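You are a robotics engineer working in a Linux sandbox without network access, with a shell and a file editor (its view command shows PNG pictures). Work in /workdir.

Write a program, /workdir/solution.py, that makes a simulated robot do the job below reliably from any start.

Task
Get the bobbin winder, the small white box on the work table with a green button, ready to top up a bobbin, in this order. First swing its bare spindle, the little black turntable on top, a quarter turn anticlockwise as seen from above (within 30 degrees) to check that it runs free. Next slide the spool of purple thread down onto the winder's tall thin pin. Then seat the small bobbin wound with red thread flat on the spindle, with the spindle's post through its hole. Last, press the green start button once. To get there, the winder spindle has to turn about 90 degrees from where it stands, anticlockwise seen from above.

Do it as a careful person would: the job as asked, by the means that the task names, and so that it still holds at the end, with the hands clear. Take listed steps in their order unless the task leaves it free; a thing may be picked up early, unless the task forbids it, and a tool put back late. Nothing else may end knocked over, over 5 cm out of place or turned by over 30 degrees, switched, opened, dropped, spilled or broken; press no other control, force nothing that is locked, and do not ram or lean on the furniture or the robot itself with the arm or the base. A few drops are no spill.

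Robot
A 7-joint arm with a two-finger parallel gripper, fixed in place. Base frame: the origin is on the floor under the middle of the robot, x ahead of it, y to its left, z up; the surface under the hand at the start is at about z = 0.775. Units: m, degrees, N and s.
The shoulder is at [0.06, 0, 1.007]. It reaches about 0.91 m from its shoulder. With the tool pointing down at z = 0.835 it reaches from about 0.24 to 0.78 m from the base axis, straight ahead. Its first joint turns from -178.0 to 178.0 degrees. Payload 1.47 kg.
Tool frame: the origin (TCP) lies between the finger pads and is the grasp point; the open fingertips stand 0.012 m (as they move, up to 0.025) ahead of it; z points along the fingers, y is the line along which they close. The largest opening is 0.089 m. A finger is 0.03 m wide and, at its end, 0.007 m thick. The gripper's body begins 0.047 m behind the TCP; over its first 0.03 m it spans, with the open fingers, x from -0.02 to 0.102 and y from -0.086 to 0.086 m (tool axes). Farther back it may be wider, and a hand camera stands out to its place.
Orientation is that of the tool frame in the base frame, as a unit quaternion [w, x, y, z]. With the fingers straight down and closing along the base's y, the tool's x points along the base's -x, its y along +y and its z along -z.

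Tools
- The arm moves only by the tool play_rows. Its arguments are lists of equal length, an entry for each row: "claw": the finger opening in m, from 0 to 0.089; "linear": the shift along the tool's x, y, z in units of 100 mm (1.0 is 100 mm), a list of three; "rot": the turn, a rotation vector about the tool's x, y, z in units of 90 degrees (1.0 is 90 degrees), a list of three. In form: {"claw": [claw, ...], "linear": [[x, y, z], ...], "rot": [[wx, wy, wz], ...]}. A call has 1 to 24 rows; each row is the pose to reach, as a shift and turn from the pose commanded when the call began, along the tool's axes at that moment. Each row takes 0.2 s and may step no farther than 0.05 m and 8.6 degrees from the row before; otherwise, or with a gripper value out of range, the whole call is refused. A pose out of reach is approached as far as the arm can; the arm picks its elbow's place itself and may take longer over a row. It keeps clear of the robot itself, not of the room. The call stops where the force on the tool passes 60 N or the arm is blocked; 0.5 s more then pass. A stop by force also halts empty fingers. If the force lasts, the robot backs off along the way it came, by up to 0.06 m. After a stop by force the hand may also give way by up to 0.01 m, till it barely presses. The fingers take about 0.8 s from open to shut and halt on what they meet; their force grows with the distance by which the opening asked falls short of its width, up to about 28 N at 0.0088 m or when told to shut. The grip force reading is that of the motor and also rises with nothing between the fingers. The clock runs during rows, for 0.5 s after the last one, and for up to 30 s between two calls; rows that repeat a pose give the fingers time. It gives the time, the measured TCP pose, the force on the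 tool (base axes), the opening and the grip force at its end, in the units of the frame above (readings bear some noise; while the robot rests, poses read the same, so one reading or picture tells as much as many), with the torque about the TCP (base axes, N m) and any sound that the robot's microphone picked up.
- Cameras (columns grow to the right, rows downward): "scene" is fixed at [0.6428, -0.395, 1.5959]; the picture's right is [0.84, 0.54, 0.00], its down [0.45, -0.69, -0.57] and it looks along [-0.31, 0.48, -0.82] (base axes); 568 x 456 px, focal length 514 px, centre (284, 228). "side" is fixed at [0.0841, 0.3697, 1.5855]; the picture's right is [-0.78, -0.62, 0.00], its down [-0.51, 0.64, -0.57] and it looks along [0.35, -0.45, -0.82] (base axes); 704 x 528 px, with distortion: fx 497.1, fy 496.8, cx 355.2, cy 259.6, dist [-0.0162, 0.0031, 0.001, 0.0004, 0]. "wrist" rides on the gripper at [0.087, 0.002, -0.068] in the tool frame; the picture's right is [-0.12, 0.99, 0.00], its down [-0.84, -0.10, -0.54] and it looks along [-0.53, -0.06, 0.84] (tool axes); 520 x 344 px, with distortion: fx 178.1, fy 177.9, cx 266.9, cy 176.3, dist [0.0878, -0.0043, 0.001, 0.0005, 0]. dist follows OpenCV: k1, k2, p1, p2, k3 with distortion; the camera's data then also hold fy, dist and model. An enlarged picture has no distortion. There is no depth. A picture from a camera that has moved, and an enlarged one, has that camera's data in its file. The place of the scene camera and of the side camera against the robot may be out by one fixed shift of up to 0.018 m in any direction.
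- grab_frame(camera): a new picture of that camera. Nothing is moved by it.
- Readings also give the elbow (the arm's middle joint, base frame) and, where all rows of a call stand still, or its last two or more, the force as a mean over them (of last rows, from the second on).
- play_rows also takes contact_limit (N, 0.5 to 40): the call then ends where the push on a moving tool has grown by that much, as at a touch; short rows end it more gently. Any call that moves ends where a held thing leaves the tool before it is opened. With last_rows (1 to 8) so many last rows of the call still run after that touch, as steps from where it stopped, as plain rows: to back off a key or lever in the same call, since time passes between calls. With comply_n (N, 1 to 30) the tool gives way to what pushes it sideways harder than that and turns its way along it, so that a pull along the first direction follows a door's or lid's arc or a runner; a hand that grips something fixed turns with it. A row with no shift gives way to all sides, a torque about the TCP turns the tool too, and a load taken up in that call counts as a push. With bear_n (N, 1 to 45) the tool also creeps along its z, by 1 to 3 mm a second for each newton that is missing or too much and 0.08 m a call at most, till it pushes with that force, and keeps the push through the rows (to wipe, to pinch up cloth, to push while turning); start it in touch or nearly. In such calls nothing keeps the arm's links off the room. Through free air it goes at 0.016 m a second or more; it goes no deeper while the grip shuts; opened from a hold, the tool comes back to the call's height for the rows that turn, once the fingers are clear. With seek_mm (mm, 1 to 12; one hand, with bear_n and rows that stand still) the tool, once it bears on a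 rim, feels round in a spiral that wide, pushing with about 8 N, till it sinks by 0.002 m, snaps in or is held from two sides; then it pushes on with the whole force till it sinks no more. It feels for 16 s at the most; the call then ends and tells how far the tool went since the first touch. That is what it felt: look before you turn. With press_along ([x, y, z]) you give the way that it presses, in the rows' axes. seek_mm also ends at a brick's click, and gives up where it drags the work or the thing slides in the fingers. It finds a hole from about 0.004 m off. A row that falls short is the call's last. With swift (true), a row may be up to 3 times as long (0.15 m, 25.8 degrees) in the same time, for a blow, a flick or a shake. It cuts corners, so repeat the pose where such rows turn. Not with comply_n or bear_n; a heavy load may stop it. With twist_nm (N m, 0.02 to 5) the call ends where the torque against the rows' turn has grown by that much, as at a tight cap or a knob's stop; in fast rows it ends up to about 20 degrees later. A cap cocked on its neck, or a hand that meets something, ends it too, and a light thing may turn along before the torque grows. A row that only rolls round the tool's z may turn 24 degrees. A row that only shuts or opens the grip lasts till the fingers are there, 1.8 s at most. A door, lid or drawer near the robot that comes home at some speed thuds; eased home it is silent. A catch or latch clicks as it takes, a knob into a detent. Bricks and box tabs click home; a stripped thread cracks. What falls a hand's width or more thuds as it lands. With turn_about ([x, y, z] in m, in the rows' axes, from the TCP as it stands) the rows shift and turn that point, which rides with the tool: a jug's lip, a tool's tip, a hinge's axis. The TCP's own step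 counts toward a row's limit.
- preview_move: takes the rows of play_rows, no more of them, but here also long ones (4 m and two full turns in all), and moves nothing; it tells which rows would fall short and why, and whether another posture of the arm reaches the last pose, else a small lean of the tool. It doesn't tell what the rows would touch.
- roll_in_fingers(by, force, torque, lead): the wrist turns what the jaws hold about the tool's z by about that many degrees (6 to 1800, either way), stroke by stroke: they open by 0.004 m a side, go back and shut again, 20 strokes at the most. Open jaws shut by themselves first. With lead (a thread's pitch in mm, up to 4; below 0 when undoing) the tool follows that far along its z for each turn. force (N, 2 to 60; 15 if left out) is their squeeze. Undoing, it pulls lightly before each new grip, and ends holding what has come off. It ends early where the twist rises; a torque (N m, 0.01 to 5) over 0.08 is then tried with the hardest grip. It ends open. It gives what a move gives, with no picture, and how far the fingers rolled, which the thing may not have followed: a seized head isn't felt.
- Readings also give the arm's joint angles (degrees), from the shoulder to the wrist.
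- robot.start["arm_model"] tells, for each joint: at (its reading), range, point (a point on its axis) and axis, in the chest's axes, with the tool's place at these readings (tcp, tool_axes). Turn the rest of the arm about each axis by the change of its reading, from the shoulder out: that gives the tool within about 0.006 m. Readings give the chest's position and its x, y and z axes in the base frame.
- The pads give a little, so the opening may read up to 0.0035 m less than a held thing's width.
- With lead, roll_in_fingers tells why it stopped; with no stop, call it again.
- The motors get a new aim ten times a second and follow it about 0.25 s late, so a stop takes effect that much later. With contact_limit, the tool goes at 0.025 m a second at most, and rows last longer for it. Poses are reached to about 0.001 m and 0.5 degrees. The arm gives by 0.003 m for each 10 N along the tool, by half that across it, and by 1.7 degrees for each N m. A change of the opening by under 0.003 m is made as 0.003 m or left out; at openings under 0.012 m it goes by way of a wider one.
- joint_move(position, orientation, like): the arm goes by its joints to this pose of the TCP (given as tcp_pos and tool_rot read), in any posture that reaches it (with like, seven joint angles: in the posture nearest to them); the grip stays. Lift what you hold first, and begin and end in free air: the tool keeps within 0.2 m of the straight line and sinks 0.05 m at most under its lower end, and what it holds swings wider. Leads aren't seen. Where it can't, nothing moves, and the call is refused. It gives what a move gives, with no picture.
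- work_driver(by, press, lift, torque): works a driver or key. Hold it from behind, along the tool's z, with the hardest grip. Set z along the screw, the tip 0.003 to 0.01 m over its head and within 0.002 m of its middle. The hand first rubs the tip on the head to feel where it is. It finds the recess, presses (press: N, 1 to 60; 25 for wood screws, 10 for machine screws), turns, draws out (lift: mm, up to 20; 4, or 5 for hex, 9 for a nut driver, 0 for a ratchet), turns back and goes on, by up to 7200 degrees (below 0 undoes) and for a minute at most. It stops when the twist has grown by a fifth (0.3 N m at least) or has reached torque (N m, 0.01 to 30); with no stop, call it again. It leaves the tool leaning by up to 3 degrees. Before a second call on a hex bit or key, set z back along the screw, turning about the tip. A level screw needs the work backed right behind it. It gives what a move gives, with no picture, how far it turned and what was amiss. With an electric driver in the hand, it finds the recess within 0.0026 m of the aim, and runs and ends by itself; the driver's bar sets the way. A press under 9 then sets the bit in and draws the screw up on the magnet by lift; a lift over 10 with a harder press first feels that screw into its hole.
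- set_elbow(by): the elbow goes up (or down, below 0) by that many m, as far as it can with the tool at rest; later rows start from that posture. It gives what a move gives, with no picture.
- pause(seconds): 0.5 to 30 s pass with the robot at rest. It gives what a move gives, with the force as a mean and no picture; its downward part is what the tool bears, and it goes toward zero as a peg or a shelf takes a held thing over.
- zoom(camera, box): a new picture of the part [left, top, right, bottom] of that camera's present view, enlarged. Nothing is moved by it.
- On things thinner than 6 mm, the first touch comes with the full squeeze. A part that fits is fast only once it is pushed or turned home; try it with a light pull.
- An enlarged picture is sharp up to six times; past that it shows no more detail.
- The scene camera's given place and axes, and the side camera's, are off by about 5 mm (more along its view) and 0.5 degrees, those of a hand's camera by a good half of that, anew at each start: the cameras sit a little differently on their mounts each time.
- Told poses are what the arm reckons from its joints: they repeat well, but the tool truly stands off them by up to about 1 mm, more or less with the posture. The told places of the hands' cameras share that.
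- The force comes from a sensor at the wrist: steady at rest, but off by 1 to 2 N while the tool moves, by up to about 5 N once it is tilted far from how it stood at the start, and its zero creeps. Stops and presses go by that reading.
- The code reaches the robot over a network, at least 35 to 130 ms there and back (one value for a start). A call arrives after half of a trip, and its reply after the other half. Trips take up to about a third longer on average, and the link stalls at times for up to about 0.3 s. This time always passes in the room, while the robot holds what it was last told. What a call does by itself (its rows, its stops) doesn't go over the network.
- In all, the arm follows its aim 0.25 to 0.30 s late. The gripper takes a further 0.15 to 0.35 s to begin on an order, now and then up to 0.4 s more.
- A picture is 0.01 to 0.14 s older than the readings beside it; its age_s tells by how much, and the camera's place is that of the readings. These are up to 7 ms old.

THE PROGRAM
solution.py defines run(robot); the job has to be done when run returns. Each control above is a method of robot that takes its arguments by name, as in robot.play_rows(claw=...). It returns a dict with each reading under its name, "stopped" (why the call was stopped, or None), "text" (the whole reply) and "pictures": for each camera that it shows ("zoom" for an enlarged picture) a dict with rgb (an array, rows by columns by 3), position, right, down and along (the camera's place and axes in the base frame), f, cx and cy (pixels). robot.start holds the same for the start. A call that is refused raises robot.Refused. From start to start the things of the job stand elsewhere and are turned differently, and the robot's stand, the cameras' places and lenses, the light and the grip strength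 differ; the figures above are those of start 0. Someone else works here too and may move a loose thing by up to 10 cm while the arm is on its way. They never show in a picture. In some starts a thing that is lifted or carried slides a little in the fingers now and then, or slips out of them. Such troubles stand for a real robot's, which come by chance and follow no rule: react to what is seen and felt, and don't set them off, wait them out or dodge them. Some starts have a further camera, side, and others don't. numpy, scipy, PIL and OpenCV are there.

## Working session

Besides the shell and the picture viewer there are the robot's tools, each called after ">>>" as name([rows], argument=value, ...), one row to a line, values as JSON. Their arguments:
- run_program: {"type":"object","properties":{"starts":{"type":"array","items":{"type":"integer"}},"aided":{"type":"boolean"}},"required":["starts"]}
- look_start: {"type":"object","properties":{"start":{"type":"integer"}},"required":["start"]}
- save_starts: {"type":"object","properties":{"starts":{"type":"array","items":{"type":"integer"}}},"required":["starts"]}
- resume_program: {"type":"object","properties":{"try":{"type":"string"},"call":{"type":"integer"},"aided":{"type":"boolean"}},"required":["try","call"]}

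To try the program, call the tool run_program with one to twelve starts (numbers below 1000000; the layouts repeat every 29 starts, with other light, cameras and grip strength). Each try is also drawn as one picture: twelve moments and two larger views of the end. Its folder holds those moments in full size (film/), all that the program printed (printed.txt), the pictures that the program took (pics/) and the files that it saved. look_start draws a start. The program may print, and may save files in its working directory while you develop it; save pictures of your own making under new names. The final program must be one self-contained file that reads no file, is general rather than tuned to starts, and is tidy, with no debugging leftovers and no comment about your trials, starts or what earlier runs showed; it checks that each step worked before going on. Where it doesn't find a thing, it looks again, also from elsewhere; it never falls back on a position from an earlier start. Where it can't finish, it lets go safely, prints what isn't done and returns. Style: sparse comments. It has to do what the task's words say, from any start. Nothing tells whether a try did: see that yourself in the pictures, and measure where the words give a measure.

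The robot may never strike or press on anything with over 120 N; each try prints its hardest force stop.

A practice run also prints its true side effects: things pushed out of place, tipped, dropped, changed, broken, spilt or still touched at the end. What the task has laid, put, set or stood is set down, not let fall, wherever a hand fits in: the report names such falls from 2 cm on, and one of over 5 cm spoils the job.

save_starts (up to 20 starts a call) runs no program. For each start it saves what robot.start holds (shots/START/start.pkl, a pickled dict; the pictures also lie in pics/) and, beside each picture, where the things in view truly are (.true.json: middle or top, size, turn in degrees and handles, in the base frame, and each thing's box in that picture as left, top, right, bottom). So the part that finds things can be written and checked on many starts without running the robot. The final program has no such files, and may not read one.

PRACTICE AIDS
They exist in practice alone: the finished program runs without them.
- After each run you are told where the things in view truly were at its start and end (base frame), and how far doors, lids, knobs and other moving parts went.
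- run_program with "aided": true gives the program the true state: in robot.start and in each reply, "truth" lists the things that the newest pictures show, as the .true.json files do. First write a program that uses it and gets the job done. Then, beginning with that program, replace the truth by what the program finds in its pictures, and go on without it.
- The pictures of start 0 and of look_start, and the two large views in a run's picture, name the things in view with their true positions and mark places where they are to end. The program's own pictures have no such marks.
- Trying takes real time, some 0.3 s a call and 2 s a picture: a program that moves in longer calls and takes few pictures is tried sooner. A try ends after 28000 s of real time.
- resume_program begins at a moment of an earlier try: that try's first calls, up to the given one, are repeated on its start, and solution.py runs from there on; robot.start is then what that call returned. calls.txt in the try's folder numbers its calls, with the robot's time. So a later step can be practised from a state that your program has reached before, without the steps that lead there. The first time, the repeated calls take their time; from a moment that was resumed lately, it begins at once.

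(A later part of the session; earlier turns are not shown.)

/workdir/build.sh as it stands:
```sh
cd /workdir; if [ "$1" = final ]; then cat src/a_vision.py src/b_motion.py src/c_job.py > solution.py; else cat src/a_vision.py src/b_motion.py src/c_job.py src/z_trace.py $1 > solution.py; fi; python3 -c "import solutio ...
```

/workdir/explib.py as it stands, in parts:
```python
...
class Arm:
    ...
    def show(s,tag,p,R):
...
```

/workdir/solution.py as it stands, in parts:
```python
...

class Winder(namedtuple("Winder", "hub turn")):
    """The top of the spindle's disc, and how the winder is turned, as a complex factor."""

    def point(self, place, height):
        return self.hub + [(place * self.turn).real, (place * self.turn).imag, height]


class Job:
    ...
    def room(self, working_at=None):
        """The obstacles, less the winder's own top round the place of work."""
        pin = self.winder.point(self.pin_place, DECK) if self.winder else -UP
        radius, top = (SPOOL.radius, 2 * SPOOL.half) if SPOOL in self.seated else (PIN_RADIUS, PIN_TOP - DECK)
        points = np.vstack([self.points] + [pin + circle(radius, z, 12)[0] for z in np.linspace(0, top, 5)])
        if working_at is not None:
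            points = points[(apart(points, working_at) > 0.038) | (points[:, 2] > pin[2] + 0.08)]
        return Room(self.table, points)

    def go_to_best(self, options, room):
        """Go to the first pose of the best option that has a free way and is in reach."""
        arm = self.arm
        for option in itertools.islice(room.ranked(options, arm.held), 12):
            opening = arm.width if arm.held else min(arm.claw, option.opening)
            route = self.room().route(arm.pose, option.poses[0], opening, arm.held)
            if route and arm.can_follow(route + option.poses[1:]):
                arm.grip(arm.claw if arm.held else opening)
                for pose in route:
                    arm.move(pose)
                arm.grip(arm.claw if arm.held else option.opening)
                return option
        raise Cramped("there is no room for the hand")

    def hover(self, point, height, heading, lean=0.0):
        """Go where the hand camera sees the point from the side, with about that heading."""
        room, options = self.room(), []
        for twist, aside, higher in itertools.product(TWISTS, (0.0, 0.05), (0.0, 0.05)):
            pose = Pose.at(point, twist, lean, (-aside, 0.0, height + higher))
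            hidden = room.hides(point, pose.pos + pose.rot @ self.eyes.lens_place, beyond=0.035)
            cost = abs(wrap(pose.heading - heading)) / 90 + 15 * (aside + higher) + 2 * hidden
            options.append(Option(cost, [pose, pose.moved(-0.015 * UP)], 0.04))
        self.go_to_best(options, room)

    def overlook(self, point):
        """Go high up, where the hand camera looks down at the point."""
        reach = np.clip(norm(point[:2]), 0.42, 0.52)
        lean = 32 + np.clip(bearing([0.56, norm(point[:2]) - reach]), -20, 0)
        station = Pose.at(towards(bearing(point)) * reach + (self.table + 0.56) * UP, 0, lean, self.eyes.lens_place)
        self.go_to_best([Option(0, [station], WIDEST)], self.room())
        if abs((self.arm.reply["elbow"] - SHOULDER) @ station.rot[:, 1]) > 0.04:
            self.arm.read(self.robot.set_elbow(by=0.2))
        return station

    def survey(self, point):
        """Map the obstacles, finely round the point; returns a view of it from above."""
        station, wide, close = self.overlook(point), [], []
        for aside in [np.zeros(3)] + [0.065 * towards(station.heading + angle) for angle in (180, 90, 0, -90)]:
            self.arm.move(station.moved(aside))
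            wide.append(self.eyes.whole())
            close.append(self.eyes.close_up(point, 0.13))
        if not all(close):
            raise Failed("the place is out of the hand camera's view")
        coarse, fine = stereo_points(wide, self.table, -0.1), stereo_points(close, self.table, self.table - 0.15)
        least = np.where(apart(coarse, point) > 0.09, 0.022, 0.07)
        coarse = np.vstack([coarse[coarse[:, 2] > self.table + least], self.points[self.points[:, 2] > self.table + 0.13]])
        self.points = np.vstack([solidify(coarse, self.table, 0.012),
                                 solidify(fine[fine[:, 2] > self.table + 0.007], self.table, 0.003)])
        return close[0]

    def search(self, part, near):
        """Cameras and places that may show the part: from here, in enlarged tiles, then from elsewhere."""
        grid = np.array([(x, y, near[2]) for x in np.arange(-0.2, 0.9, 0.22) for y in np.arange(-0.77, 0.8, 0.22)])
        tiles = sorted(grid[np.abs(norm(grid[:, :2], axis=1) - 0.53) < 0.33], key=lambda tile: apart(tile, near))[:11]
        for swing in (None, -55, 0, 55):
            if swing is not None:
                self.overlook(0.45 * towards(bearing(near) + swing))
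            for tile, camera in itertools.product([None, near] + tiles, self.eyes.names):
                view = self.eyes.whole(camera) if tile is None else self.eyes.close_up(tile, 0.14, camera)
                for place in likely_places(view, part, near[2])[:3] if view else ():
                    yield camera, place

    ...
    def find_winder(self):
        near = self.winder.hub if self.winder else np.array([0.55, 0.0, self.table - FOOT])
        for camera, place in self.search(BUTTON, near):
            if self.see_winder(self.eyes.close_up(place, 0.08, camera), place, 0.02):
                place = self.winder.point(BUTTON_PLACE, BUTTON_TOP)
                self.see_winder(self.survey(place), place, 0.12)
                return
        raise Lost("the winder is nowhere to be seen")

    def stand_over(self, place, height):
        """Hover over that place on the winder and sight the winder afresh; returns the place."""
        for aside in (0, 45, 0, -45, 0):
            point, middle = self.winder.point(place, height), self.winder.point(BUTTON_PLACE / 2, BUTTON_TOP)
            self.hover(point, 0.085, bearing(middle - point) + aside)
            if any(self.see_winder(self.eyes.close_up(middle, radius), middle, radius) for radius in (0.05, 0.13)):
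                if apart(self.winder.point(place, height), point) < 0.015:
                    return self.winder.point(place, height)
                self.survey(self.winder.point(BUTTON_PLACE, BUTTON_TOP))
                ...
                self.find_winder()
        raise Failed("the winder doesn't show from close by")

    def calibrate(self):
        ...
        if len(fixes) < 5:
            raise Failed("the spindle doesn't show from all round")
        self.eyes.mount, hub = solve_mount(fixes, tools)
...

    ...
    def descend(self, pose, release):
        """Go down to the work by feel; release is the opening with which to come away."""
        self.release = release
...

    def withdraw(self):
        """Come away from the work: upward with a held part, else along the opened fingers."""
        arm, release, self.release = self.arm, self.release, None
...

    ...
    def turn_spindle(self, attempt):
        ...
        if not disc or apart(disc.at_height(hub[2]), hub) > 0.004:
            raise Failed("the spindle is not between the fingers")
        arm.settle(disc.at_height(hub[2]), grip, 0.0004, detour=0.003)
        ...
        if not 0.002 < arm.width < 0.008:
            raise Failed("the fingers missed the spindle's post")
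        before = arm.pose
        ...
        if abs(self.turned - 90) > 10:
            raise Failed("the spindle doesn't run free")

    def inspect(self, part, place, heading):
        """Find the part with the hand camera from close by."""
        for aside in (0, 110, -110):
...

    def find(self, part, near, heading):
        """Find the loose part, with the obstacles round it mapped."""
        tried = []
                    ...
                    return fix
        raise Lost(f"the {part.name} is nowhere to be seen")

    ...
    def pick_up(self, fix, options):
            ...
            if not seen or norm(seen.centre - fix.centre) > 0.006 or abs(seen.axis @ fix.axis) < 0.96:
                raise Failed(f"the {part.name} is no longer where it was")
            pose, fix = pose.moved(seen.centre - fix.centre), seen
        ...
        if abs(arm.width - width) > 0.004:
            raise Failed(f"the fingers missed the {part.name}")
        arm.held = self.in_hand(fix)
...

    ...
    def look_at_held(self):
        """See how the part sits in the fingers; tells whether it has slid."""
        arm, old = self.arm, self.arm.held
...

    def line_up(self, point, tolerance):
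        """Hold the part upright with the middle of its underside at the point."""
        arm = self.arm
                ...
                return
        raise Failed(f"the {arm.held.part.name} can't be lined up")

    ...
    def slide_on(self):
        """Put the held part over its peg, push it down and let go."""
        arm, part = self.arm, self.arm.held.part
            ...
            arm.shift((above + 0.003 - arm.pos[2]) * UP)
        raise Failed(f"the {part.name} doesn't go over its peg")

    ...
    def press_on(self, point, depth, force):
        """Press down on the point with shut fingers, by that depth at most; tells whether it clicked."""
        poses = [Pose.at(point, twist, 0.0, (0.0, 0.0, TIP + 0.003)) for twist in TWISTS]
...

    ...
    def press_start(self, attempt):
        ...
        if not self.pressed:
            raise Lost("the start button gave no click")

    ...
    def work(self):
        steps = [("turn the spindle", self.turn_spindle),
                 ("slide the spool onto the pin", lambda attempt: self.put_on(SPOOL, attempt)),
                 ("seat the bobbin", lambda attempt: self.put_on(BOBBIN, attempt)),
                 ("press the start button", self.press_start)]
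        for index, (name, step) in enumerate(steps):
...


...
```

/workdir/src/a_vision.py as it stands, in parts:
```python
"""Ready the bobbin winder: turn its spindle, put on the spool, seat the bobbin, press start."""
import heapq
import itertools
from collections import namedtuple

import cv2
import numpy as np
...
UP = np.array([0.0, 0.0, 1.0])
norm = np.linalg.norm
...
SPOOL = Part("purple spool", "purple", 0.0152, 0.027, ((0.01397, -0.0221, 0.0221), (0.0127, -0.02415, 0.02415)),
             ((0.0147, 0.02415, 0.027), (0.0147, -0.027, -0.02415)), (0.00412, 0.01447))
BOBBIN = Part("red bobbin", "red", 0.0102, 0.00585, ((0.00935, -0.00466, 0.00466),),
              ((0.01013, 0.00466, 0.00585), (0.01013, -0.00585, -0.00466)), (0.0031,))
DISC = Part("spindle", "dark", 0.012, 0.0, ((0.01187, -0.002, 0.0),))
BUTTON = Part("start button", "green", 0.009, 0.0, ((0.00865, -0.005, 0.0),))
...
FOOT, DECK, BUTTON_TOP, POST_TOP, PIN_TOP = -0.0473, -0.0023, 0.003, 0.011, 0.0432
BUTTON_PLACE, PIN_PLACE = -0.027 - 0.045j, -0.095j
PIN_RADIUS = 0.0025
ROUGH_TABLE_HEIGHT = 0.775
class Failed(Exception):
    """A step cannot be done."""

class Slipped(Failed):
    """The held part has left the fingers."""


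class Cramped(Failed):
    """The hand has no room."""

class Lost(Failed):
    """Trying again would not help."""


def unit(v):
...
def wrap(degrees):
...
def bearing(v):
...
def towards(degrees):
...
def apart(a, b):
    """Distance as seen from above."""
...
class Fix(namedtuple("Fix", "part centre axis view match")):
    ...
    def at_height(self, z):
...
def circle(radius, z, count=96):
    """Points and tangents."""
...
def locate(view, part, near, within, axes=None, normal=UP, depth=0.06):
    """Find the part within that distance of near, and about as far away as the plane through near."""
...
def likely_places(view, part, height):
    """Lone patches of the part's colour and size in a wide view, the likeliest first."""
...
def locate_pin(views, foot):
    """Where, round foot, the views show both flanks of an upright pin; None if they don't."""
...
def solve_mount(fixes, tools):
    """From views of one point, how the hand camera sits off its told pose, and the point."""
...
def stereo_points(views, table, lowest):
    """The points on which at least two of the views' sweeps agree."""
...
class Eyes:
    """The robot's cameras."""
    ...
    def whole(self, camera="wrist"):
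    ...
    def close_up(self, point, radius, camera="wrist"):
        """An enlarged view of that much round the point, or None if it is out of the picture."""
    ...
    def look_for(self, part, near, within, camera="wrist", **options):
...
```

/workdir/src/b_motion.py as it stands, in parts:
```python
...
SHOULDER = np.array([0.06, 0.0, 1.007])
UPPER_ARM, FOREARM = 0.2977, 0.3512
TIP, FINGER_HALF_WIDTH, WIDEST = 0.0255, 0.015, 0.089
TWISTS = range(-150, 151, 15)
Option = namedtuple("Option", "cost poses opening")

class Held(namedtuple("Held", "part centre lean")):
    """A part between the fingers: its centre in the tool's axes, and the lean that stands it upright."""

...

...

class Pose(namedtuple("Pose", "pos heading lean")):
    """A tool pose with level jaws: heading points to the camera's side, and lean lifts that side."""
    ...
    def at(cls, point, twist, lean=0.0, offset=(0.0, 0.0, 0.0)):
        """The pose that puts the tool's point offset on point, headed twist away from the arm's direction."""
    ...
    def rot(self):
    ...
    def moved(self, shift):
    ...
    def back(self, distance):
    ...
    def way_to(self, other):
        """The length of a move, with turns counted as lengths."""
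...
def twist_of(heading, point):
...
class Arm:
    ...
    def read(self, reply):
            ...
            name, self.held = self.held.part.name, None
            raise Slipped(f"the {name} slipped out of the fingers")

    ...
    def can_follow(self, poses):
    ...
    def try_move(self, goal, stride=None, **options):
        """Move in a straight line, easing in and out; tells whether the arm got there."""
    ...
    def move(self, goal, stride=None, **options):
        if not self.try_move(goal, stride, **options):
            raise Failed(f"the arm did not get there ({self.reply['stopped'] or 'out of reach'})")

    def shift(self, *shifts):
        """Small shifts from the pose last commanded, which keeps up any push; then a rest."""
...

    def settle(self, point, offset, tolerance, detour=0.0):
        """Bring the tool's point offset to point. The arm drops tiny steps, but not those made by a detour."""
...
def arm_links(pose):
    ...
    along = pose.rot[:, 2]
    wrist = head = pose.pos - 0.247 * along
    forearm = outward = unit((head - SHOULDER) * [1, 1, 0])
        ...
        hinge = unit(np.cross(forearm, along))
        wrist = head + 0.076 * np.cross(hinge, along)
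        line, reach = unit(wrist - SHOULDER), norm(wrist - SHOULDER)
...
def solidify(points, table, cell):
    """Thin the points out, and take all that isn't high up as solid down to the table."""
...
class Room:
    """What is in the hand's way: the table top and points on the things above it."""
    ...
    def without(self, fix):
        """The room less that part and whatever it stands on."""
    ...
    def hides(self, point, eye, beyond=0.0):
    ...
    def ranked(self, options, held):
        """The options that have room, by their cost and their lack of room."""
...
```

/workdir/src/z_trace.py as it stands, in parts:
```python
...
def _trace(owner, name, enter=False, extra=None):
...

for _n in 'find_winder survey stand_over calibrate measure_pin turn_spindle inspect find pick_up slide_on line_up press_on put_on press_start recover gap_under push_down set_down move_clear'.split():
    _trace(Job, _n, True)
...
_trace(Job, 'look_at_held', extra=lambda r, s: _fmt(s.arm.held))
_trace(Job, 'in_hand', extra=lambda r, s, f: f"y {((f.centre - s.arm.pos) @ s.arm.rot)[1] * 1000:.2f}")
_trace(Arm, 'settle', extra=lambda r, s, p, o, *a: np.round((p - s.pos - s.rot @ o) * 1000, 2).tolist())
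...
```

View /workdir/pics/m.png

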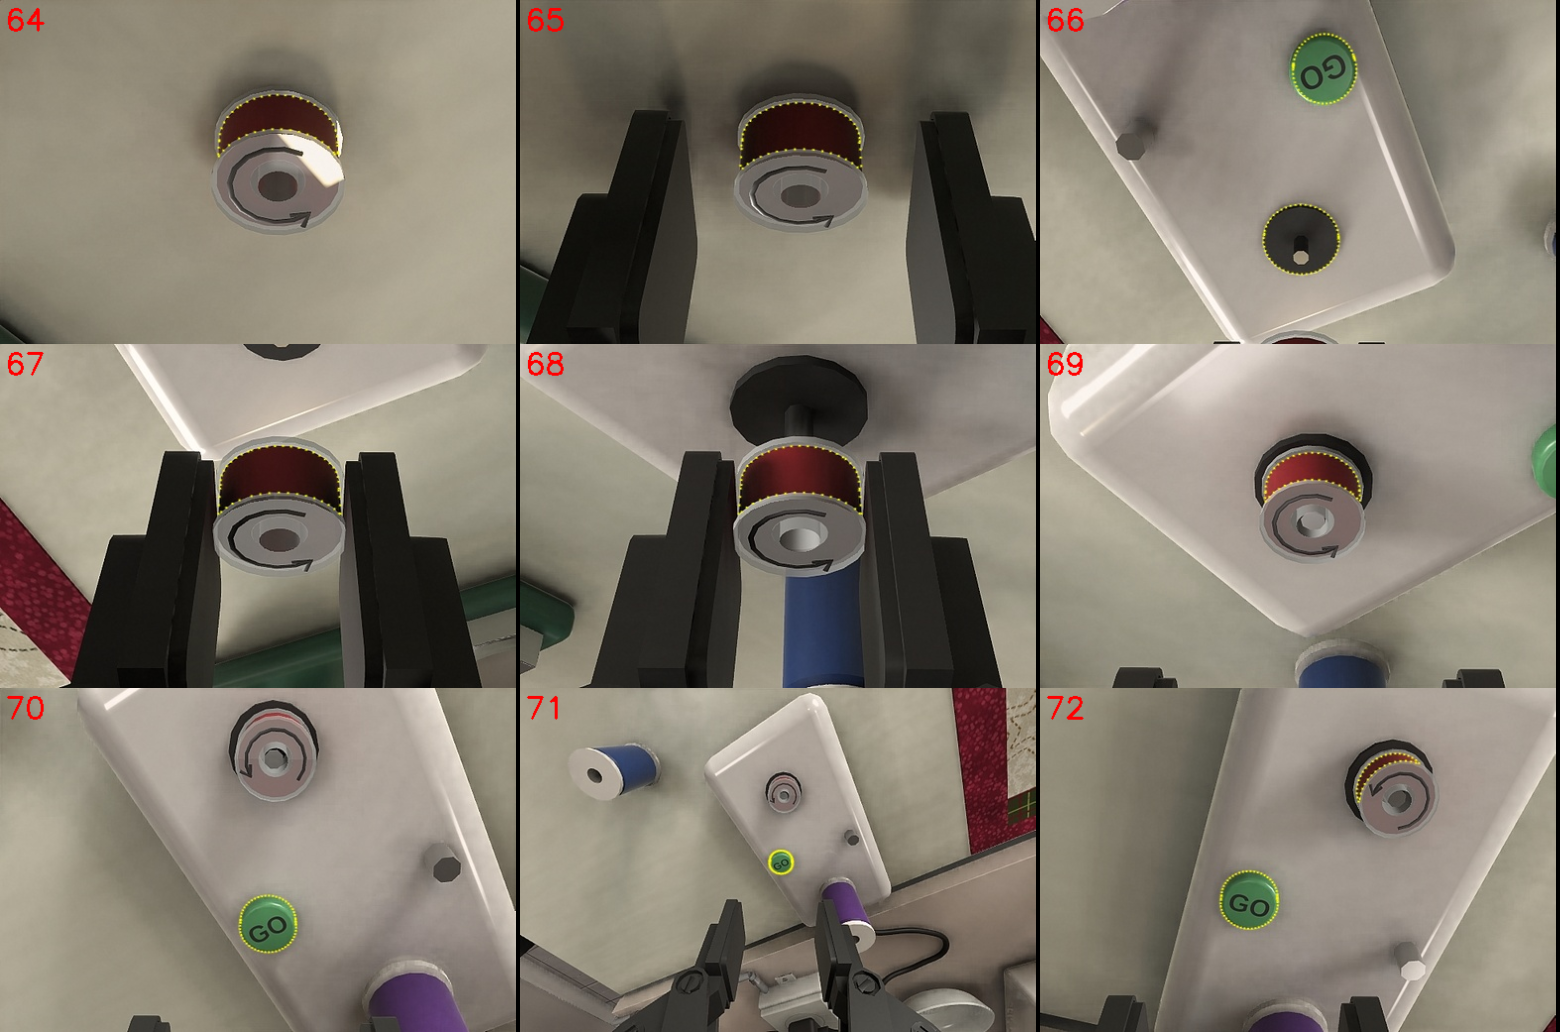

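```bash
cd /workdir && python3 - <<'E'
s=open('src/b_motion.py').read()
a=s.index('class Held'); b=s.index('class Pose')
s=s[:a]+'''class Held(namedtuple("Held", "part centre axis")):
    """A part between the fingers, in the tool's axes."""

    @property
    def foot(self):
        return self.centre - self.part.half * self.axis

    @property
    def lean(self):
        """The tool's lean at which the part stands upright."""
        return bearing([-self.axis[2], self.axis[0]])


'''+s[b:]
s=s.replace('''    def settle(self''','''    def raise_elbow(self):
        """Put an elbow that has drifted aside back over the line from shoulder to wrist."""
        aside = towards(bearing(self.pose.back(WRIST).pos - SHOULDER) + 90)
        if abs((self.reply["elbow"] - SHOULDER) @ aside) > 0.05 and abs(self.reply["joint angles"][6]) < 135:
            self.read(self.robot.set_elbow(by=0.2))

    def in_hand(self, fix):
        axis = fix.axis @ self.rot
        axis = unit(axis * ([0, 1, 0] if abs(axis[1]) > 0.7 else [1, 0, 1]))
        return Held(fix.part, (fix.centre - self.pos) @ self.rot * [1, 0, 1], -axis if axis[2] > 0 else axis)

    def settle(self''')
s=s.replace("UPPER_ARM, FOREARM = 0.2977, 0.3512","UPPER_ARM, FOREARM, WRIST, WRIST_OFFSET = 0.2977, 0.3512, 0.247, 0.076").replace("pose.pos - 0.247 * along","pose.back(WRIST).pos").replace("head + 0.076 *","head + WRIST_OFFSET *")
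open('src/b_motion.py','w').write(s)
s=open('src/a_vision.py').read()
s=s.replace("from collections import namedtuple\n","from collections import namedtuple\nfrom contextlib import suppress\n")
s=s.replace('''class Slipped(Failed):
    """The held part has left the fingers."""


''','').replace('class Lost(Failed)','class Hopeless(Failed)')
open('src/a_vision.py','w').write(s)
s=open('src/b_motion.py').read().replace("raise Slipped(","raise Failed(")
open('src/b_motion.py','w').write(s)
s=open('src/z_trace.py').read()
s=s.replace("_trace(Job, 'in_hand', extra=lambda r, s, f: f\"y {((f.centre - s.arm.pos) @ s.arm.rot)[1] * 1000:.2f}\")","_trace(Arm, 'in_hand', extra=lambda r, s, f: f\"y {((f.centre - s.pos) @ s.rot)[1] * 1000:.2f}\")").replace("gap_under push_down set_down move_clear","look_at_seat push_down set_aside set_down")
open('src/z_trace.py','w').write(s)
E
cat > src/c_job.py <<'E'


# ---------------------------------------------------------------- the job

ATTEMPTS = 8
SPARE, STAND_OFF, LIFT = 0.014, 0.065, 0.03
PECKS = (0, 1, -1, 1j, -1j, 0, 2, -2, 1.4 + 1.4j, -1.4 - 1.4j, 1.4 - 1.4j, -1.4 + 1.4j)


class Winder(namedtuple("Winder", "hub turn")):
    """The top of the spindle's disc, and how the winder is turned, as a complex factor."""

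    def point(self, place, height):
        return self.hub + [(place * self.turn).real, (place * self.turn).imag, height]

    def best_heading(self, place):
        """The heading with which a hand over that place sees both spindle and button."""
        return np.angle((BUTTON_PLACE / 2 - place) * self.turn, deg=True)


def grasps(fix, room, heading, upright):
    """Ways to grip the part, near that heading; with upright, only those in which it can be stood up."""
    part, height = fix.part, fix.centre[2] - fix.floor
    sides = [(twist, 2 * part.radius) for twist in TWISTS]
    if fix.tilt > 8:
        sides = [(twist_of(bearing(fix.axis) + turn, fix.centre), 2 * (part.half if turn % 180 else part.radius))
                 for turn in range(0, 360, 90 if fix.tilt > 70 and not upright else 180)]
    options = []
    for (twist, width), lean in itertools.product(sides, (0, 12, -12, 24, -24, 55, 45)):
        centred = Pose.at(fix.centre, twist, lean)
        standing = wrap(2 * (lean + bearing([fix.axis[2], fix.axis @ towards(centred.heading)]))) / 2 if upright else 0
        if abs(twist) > 162 or not -47 < standing < 68:
            continue
        cost = abs(wrap(centred.heading - heading)) / 240 + (abs(lean) + abs(standing)) / 20
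        cost += 2 * room.hides(fix.centre, fix.centre + centred.rot @ [0.09, 0.0, -0.09])
        cos, sin, _ = towards(lean)
        for aside, spare in itertools.product((0.0, -0.005, 0.005, -0.009, 0.009), (SPARE, SPARE / 2)):
            deepest = (height - 0.0015 - FINGER_HALF_WIDTH * abs(sin) - aside * sin) / cos
            for bite in {min(bite, deepest) for bite in (0.012, 0.002, -0.008)}:
                if bite > (-0.009 if height > 0.02 else 0.0015):
                    pose = centred.moved(-centred.rot @ [aside, 0.0, TIP - bite])
                    options.append(Option(cost + 70 * abs(aside) - 60 * bite - 50 * spare,
                                          [pose.back(STAND_OFF), pose.back(STAND_OFF / 2), pose, pose.moved(LIFT * UP)],
                                          width + spare))
    return options


class Job:
    def __init__(self, robot):
        self.robot = robot
        self.arm = Arm(robot)
        self.eyes = Eyes(robot, self.arm)
        self.table, self.points = ROUGH_TABLE_HEIGHT, np.zeros((0, 3))
        self.winder, self.pin_place, self.calibrated = None, PIN_PLACE, False
        self.turned, self.seated, self.pressed = 0.0, [], False
        self.release = None

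    # Getting about

    def room(self, working_at=None):
        """The obstacles, less the winder's own top round the place of work."""
        points = self.points
        if self.winder:
            pin = self.winder.point(self.pin_place, DECK)
            radius, top = (SPOOL.radius, 2 * SPOOL.half) if SPOOL in self.seated else (PIN_RADIUS, PIN_TOP - DECK)
            points = np.vstack([points] + [pin + circle(radius, z, 12)[0] for z in np.linspace(0, top, 5)])
        if working_at is not None:
            points = points[(apart(points, working_at) > 0.038) | (points[:, 2] > self.winder.hub[2] + 0.08)]
        return Room(self.table, points)

    def go_to_best(self, options, room):
        """Go to the first pose of the best option that has a free way and is in reach."""
        arm = self.arm
        for option in itertools.islice(room.ranked(options, arm.held), 20):
            opening = arm.width if arm.held else min(arm.claw, option.opening)
            route = self.room().route(arm.pose, option.poses[0], opening, arm.held)
            if route and arm.can_follow(route + option.poses[1:]):
                arm.grip(min(arm.claw, opening))
                for pose in route:
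                    arm.move(pose)
                if not arm.held:
                    arm.grip(option.opening)
                    arm.raise_elbow()
                return option
        raise Cramped("there is no room for the hand")

    def hover(self, point, height, heading, lean=0.0):
        """Go where the hand camera sees the point from the side, with about that heading."""
        room, options = self.room(), []
        for twist, aside, higher in itertools.product(TWISTS, (0.0, 0.05), (0.0, 0.05)):
            pose = Pose.at(point, twist, lean, (-aside, 0.0, height + higher))
            hidden = room.hides(point, pose.pos + pose.rot @ self.eyes.lens_place, beyond=0.035)
            cost = abs(wrap(pose.heading - heading)) / 90 + 15 * (aside + higher) + 2 * hidden
            options.append(Option(cost, [pose, pose.moved(-0.015 * UP)], 0.04))
        self.go_to_best(options, room)

    def overlook(self, point):
        """Go high up, where the hand camera looks down at the point."""
        reach = np.clip(norm(point[:2]), 0.42, 0.52)
        lean = 32 + np.clip(bearing([0.56, norm(point[:2]) - reach]), -20, 0)
        station = Pose.at(towards(bearing(point)) * reach + (self.table + 0.56) * UP, 0, lean, self.eyes.lens_place)
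        self.go_to_best([Option(0, [station], WIDEST)], self.room())
        return station

    def descend(self, pose, release):
        """Go down to the work by feel; release is the opening with which to come away."""
        self.release = release
        self.arm.move(pose, contact_limit=7)

    def withdraw(self):
        """Come away from the work: upward with a held part, else along the opened fingers."""
        arm = self.arm
        if arm.held:
            arm.move(arm.pose.moved(LIFT * UP), 0.012)
        else:
            arm.grip(self.release)
            arm.move(arm.pose.back(STAND_OFF), 0.015)
        self.release = None

    def push_down(self, floor, force, step=0.0022):
        """Push down in short steps till the hand stalls or passes floor, then ease off; tells if anything clicked."""
        arm, clicked = self.arm, False
        arm.shift(np.zeros(3))
        rest, top = arm.lift, arm.pos[2]
        for _ in range(60):
            before = arm.pos[2]
            arm.shift(-UP * np.clip(min(top - before, before - floor) - 0.006, step, 3 * step))
            clicked |= "click" in str(arm.reply.get("heard"))
            enough = 4 if clicked else 6 if arm.held and arm.pos[2] < floor + 0.004 else force
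            stalled = before - arm.pos[2] < 0.14 * step
            if arm.lift - rest > (enough if stalled else 46) or arm.pos[2] < floor or arm.reply["stopped"]:
                break
        for _ in range(20):
            if arm.held and arm.lift - rest > 2.5:
                arm.shift(UP * max(0.0012, 0.0003 * (arm.lift - rest)))
        return clicked

    def press_on(self, point, depth, force):
        """Press down on the point with shut fingers, by that depth at most; tells whether it clicked."""
        poses = [Pose.at(point, twist, 0.0, (0.0, 0.0, TIP + 0.003)) for twist in TWISTS]
        options = [Option(abs(pose.heading - self.arm.pose.heading) / 90,
                          [pose.back(0.025), pose, pose.back(-0.003 - depth), pose.back(STAND_OFF)], 0.0)
                   for pose in poses]
        pose = self.go_to_best(options, self.room(point)).poses[1]
        self.arm.settle(pose.pos, np.array([0.0, 0.0, 0.025]), 0.001)
        self.descend(pose, 0.0)
        return self.push_down(point[2] + TIP - depth, force, 0.0012)

    # Finding things

    def survey(self, point):
        """Map the obstacles, finely round the point; returns a view of it from above."""
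        station, wide, close = self.overlook(point), [], []
        for aside in [np.zeros(3)] + [0.065 * towards(station.heading + angle) for angle in (180, 90, 0, -90)]:
            self.arm.move(station.moved(aside))
            wide.append(self.eyes.whole())
            close.append(self.eyes.close_up(point, 0.13))
        if not all(close):
            raise Failed("the place is out of the hand camera's view")
        coarse, fine = stereo_points(wide, self.table, -0.1), stereo_points(close, self.table, self.table - 0.15)
        coarse = coarse[coarse[:, 2] > self.table + np.where(apart(coarse, point) > 0.09, 0.022, 0.07)]
        tall = self.points[self.points[:, 2] > self.table + 0.13]
        self.points = np.vstack([solidify(np.vstack([coarse, tall]), self.table, 0.012),
                                 solidify(fine[fine[:, 2] > self.table + 0.007], self.table, 0.003)])
        return close[0]

    def search(self, part, near):
        """Cameras and places that may show the part: from here, in enlarged tiles, then from elsewhere."""
        grid = np.array([(x, y, near[2]) for x in np.arange(-0.2, 0.9, 0.22) for y in np.arange(-0.77, 0.8, 0.22)])
        tiles = sorted(grid[np.abs(norm(grid[:, :2], axis=1) - 0.53) < 0.33], key=lambda tile: apart(tile, near))[:11]
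        for swing in (None, -55, 0, 55):
            if swing is not None:
                self.overlook(0.45 * towards(bearing(near) + swing))
            for tile, camera in itertools.product([None, near] + tiles, self.eyes.names):
                view = self.eyes.whole(camera) if tile is None else self.eyes.close_up(tile, 0.14, camera)
                for place in likely_places(view, part, near[2])[:3] if view else ():
                    yield camera, place

    def see_winder(self, view, near, within):
        """Take the winder's place from its start button and its spindle, bare or not; tells whether both show."""
        button = view and locate(view, BUTTON, near, within)
        for mark in (DISC, BOBBIN) if button else ():
            spindle = locate(view, mark, button.at_height(near[2]), abs(BUTTON_PLACE), [UP])
            if not spindle:
                continue
            z = self.table - FOOT if self.calibrated else spindle.floor
            hub = spindle.at_height(z + mark.half) - mark.half * UP
            turn = complex(*(button.at_height(z + BUTTON_TOP) - hub)[:2]) / BUTTON_PLACE
            if abs(abs(turn) - 1) < 0.12:
                self.winder, self.table = Winder(hub, turn), z + FOOT
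                return True
        return False

    def find_winder(self):
        near = self.winder.hub if self.winder else np.array([0.55, 0.0, self.table - FOOT])
        for camera, place in self.search(BUTTON, near):
            if self.see_winder(self.eyes.close_up(place, 0.08, camera), place, 0.02):
                place = self.winder.point(BUTTON_PLACE, BUTTON_TOP)
                self.see_winder(self.survey(place), place, 0.12)
                return
        raise Hopeless("the winder is nowhere to be seen")

    def stand_over(self, place, height):
        """Hover over that place on the winder and sight the winder afresh; returns the place."""
        for aside in (0, 45, 0, -45, 0):
            point, middle = self.winder.point(place, height), self.winder.point(BUTTON_PLACE / 2, BUTTON_TOP)
            self.hover(point, 0.085, self.winder.best_heading(place) + aside)
            if any(self.see_winder(self.eyes.close_up(middle, radius), middle, radius) for radius in (0.05, 0.13)):
                if apart(self.winder.point(place, height), point) < 0.015:
                    return self.winder.point(place, height)
                self.survey(self.winder.point(BUTTON_PLACE, BUTTON_TOP))
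            elif aside:
                self.find_winder()
        raise Failed("the winder doesn't show from close by")

    def calibrate(self):
        """View the spindle from all round, which gives its height and the hand camera's true pose."""
        hub, fixes, tools = self.stand_over(0, 0.0), [], []
        for twist, lean, height in ((-140, 0, 0.07), (-90, 25, 0.08), (-50, 0, 0.07), (0, 0, 0.16),
                                    (50, 0, 0.07), (90, 25, 0.08), (140, 0, 0.07)):
            self.hover(hub, height, bearing(hub - SHOULDER) + twist, lean)
            fix = self.eyes.look_for(DISC, hub, 0.012)
            if fix:
                fixes.append(fix)
                tools.append(self.arm.rot)
            elif self.eyes.look_for(DISC, hub, 0.11):
                raise Failed("the winder is no longer where it was")
        if len(fixes) < 5:
            raise Failed("the spindle doesn't show from all round")
        self.eyes.mount, hub = solve_mount(fixes, tools)
        self.table, self.calibrated = hub[2] + FOOT, True

    def measure_pin(self):
        tip = self.stand_over(self.pin_place, PIN_TOP)
        foot, views = self.winder.point(self.pin_place, DECK), []
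        for aside in (0, -70):
            self.hover(tip, 0.055, bearing(self.winder.hub - tip) + aside)
            views.append(self.eyes.close_up((foot + tip) / 2, 0.035))
        pin = locate_pin(views, foot)
        if pin is not None:
            self.pin_place = complex(*(pin - self.winder.hub)[:2]) / self.winder.turn

    def inspect(self, part, place, heading):
        """Find the part with the hand camera from close by."""
        for aside in (0, 110, -110):
            self.hover(place, 0.11, heading + aside)
            fix = self.eyes.look_for(part, place, 0.04) or self.eyes.look_for(part, place, 0.12)
            fix = fix and self.eyes.look_for(part, fix.centre, 0.008)
            if fix:
                return fix
        return None

    def find(self, part, near, heading):
        """Find the loose part, with the obstacles round it mapped."""
        tried = []
        for camera, place in self.search(part, near * [1, 1, 0] + (self.table + part.half) * UP):
            fix = all(apart(place, other) > 0.02 for other in tried) and self.eyes.look_for(part, place, 0.02, camera)
            for _ in range(3 if fix else 0):
                place = fix.at_height(max(fix.centre[2], self.table + min(part.half, part.radius)))
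                self.survey(place)
                fix = self.inspect(part, place, heading)
                if not fix:
                    tried.append(place)
                    self.overlook(0.45 * towards(bearing(place) - 55))
                    break
                if apart(fix.centre, place) < 0.04 and (apart(self.points, fix.centre) < part.radius + part.half).any():
                    return fix
        raise Hopeless(f"the {part.name} is nowhere to be seen")

    def look_at_held(self):
        """See how the part sits in the fingers; tells whether it has slid."""
        arm, old = self.arm, self.arm.held
        axes = [arm.rot @ towards(old.lean + angle)[[1, 2, 0]] @ np.eye(3) for angle in range(0, 180, 15)]
        axes = [arm.rot @ Pose(None, 0.0, old.lean + angle).rot[2] for angle in range(0, 180, 15)]
        fix = self.eyes.look_for(old.part, arm.pos + arm.rot @ old.centre, 0.008, axes=axes,
                                 normal=arm.rot @ unit(self.eyes.lens_place - old.centre), depth=0.02)
        if not fix:
            return False
        new = arm.in_hand(fix)
        slid = norm(new.foot - old.foot) > 0.001 or abs(new.lean - old.lean) > 3
        arm.held = new if slid else Held(old.part, (old.centre + new.centre) / 2, unit(old.axis + new.axis))
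        return slid

    # Handling the parts

    def pick_up(self, fix, heading, upright=True):
        arm, part, room = self.arm, fix.part, self.room().without(fix)
        option = self.go_to_best(grasps(fix, room, heading, upright), room)
        pose = option.poses[2]
        for stand_off in (STAND_OFF, 0.0):
            seen = self.eyes.look_for(part, fix.centre, 0.008)
            if not seen or norm(seen.centre - fix.centre) > 0.006 or abs(seen.axis @ fix.axis) < 0.96:
                raise Failed(f"the {part.name} is no longer where it was")
            pose, fix = pose.moved(seen.centre - fix.centre), seen
            if stand_off:
                arm.settle(pose.pos, np.array([0.0, 0.0, stand_off]), 0.0006, detour=0.003)
                self.descend(pose, option.opening)
        held = arm.in_hand(fix)
        width = 2 * (part.half if held.axis[1] else part.radius)
        arm.grip(width - 0.009)
        if abs(arm.width - width) > 0.004:
            raise Failed(f"the fingers missed the {part.name}")
        arm.held, self.points = held, Room(self.table, self.points).without(fix).points
        self.withdraw()

    def set_down(self):
        """Lower the held part till it rests on what is under it, and let go."""
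        arm = self.arm
        self.release = arm.width + SPARE
        if arm.try_move(arm.pose.moved((self.table + 0.01 - arm.pos[2]) * UP), 0.004, contact_limit=4):
            raise Failed(f"there is nothing under the {arm.held.part.name}")
        arm.held = None
        self.withdraw()

    def set_aside(self, lean):
        """Set the held part down on a free spot before the winder; a lying one goes crosswise to the arm."""
        room, held, options = self.room(), self.arm.held, []
        for nearer, swing in itertools.product((0.13, 0.18, 0.23), range(-12, 13, 6)):
            spot = (norm(self.winder.hub[:2]) - nearer) * towards(bearing(self.winder.hub) + swing)
            crowding = 0.2 / (apart(room.points, spot).min() + 0.001)
            for twist in TWISTS:
                pose = Pose.at(spot + (self.table + 0.04) * UP, twist, lean, held.centre)
                options.append(Option(crowding + 2 * abs(pose.rot @ held.axis @ unit(spot))
                                      + abs(pose.heading - self.arm.pose.heading) / 360, [pose], self.arm.width + SPARE))
        self.go_to_best(options, room)
        self.set_down()

    def line_up(self, point, tolerance):
        """Hold the part upright with the middle of its underside at the point."""
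        arm = self.arm
        for _ in range(5):
            lean = arm.held.lean if abs(arm.held.lean) > 2 else 0.0
            pose = Pose.at(point, arm.pose.heading - bearing(point - SHOULDER), lean, arm.held.foot)
            if arm.pose.way_to(pose) < 0.006 or arm.try_move(pose, contact_limit=5):
                arm.settle(point, arm.held.foot, tolerance, detour=0.003)
                if not self.look_at_held():
                    return
            arm.shift(0.006 * UP)
            self.look_at_held()
        raise Failed(f"the {arm.held.part.name} can't be lined up")

    def peg_of(self, part):
        """The place of its peg on the winder, and the heights of the peg's top and foot."""
        return (self.pin_place, PIN_TOP, DECK) if part is SPOOL else (0, POST_TOP, 0.0)

    def slide_on(self):
        """Put the held part over its peg, push it down and let go."""
        arm, part = self.arm, self.arm.held.part
        place, top, foot = self.peg_of(part)
        tip, options = self.stand_over(place, top), []
        self.look_at_held()
        for twist in TWISTS:
            home = Pose.at(self.winder.point(place, foot), twist, arm.held.lean, arm.held.foot)
            options.append(Option(abs(home.heading - arm.pose.heading) / 90,
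                                  [home.moved((top - foot + 0.02) * UP), home, home.back(STAND_OFF)], arm.width + SPARE))
        self.release = self.go_to_best(options, self.room(tip)).opening
        play = part.rings[0] - PIN_RADIUS
        for index, peck in enumerate(PECKS):
            aim = tip + play * abs(peck) * towards(arm.pose.heading + np.angle(peck, deg=True))
            self.line_up(aim + 0.003 * UP, 0.35 * play)
            touch = (tip - arm.rot @ arm.held.foot)[2]
            self.push_down(touch - (top - foot) - 0.003, 30 if index and not peck else 10)
            if arm.pos[2] < touch - 0.003:
                arm.held = None
                self.withdraw()
                return
            arm.shift((touch + 0.003 - arm.pos[2]) * UP)
        raise Failed(f"the {part.name} doesn't go over its peg")

    def gap_under(self, fix):
        """How far the part sits above the foot of its peg, or None if it isn't on the peg."""
        if not fix:
            return None
        place, top, foot = self.peg_of(fix.part)
        seat = self.winder.point(place, foot + fix.part.half)
        gap = fix.centre[2] - seat[2]
        return gap if apart(fix.centre, seat) < 0.005 and fix.tilt < 8 and gap < top - foot - 0.0015 else None

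    def look_at_seat(self, part):
        place, _, foot = self.peg_of(part)
        seat = self.winder.point(place, foot + part.half)
        return self.eyes.look_for(part, seat, 0.015) or self.inspect(part, seat, self.arm.pose.heading)

    # The steps

    def turn_spindle(self, attempt):
        arm = self.arm
        if not attempt:
            arm.try_move(arm.pose.moved((self.table + 0.42 - arm.pos[2]) * UP))
        if not self.calibrated:
            self.find_winder()
            self.calibrate()
            self.measure_pin()
        hub, grip, options = self.stand_over(0, 0.0), np.array([0.0, 0.0, TIP + 0.0035]), []
        for twist in range(TWISTS[0], TWISTS[-1] - 89, 15):
            sweep = [Pose.at(hub, twist + angle, 0.0, grip) for angle in range(0, 91, 18)]
            options.append(Option(abs(sweep[0].heading - arm.pose.heading) / 180,
                                  [sweep[0].back(0.03), *sweep, sweep[-1].back(STAND_OFF)], 0.03))
        self.descend(self.go_to_best(options, self.room(hub)).poses[1], 0.03)
        disc = self.eyes.look_for(DISC, hub, 0.008)
        if not disc or apart(disc.at_height(hub[2]), hub) > 0.005:
            raise Failed("the spindle is not between the fingers")
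        arm.settle(disc.at_height(hub[2]), grip, 0.0004, detour=0.003)
        arm.grip(0.0)
        if not 0.002 < arm.width < 0.008:
            raise Failed("the fingers missed the spindle's post")
        before = arm.pose
        arm.try_move(before._replace(heading=before.heading + 90 - self.turned), twist_nm=0.3)
        self.turned += arm.pose.heading - before.heading
        self.withdraw()
        if abs(self.turned - 90) > 10:
            raise Failed("the spindle doesn't run free")

    def put_on(self, part, attempt):
        place, _, foot = self.peg_of(part)
        heading = self.winder.best_heading(place) + (0, 0, 100, -100)[attempt % 4]
        fix = self.find(part, self.arm.pos if attempt else 0.7 * self.winder.hub, heading)
        if fix.floor > self.table + 0.035:
            self.stand_over(0, POST_TOP)
        if self.gap_under(fix) is None:
            try:
                self.pick_up(fix, heading)
            except Cramped:
                self.pick_up(fix, heading, upright=False)
                self.set_aside(self.arm.pose.lean)
                raise Failed(f"the {part.name} lay badly and was moved into the open") from None
            self.slide_on()
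            fix = self.look_at_seat(part)
        gap = self.gap_under(fix)
        if gap is not None and gap > 0.0015:
            self.press_on(self.winder.point(place, foot + gap + 2 * part.half), gap + 0.003, 20 + 8 * min(attempt, 3))
            self.withdraw()
            gap = self.gap_under(self.look_at_seat(part))
        if gap is None or gap > 0.002:
            raise Failed(f"the {part.name} is not down on its seat")
        self.seated.append(part)

    def press_start(self, attempt):
        if not self.pressed:
            self.stand_over(0, POST_TOP)
            self.pressed = self.press_on(self.winder.point(BUTTON_PLACE, BUTTON_TOP), 0.007, 44)
            self.withdraw()
        if not self.pressed:
            raise Hopeless("the start button gave no click")

    def recover(self):
        """Come away from the work with empty fingers, and let what has fallen come to rest."""
        arm, troubles = self.arm, (Failed, self.robot.Refused)
        with suppress(*troubles):
            if self.release is not None:
                self.withdraw()
            if arm.held:
                self.set_aside(arm.held.lean if abs(arm.held.lean - arm.pose.lean) < 45 else arm.pose.lean)
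        with suppress(*troubles):
            if arm.held:
                self.set_down()
        with suppress(*troubles):
            arm.read(self.robot.pause(seconds=3))

    def do(self, name, step):
        for attempt in range(ATTEMPTS):
            try:
                step(attempt)
                return True
            except (Failed, self.robot.Refused) as trouble:
                print(f"Trying to {name}: {trouble}.")
                self.recover()
                if isinstance(trouble, Hopeless) or self.arm.held:
                    break
        return False


def run(robot):
    job = Job(robot)
    steps = {"turn the spindle": job.turn_spindle,
             "slide the spool onto the pin": lambda attempt: job.put_on(SPOOL, attempt),
             "seat the bobbin": lambda attempt: job.put_on(BOBBIN, attempt),
             "press the start button": job.press_start}
    left = list(itertools.dropwhile(lambda name: job.do(name, steps[name]), steps))
    with suppress(Failed, robot.Refused):
        job.overlook(job.arm.pos)
    print(f"Not done: {', '.join(left)}." if left else "The winder is ready and started.")
E
sed -i '/towards(old.lean + angle)\[\[1, 2, 0\]\]/d' src/c_job.py; bash build.sh
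```

```text
1323 solution.py
```

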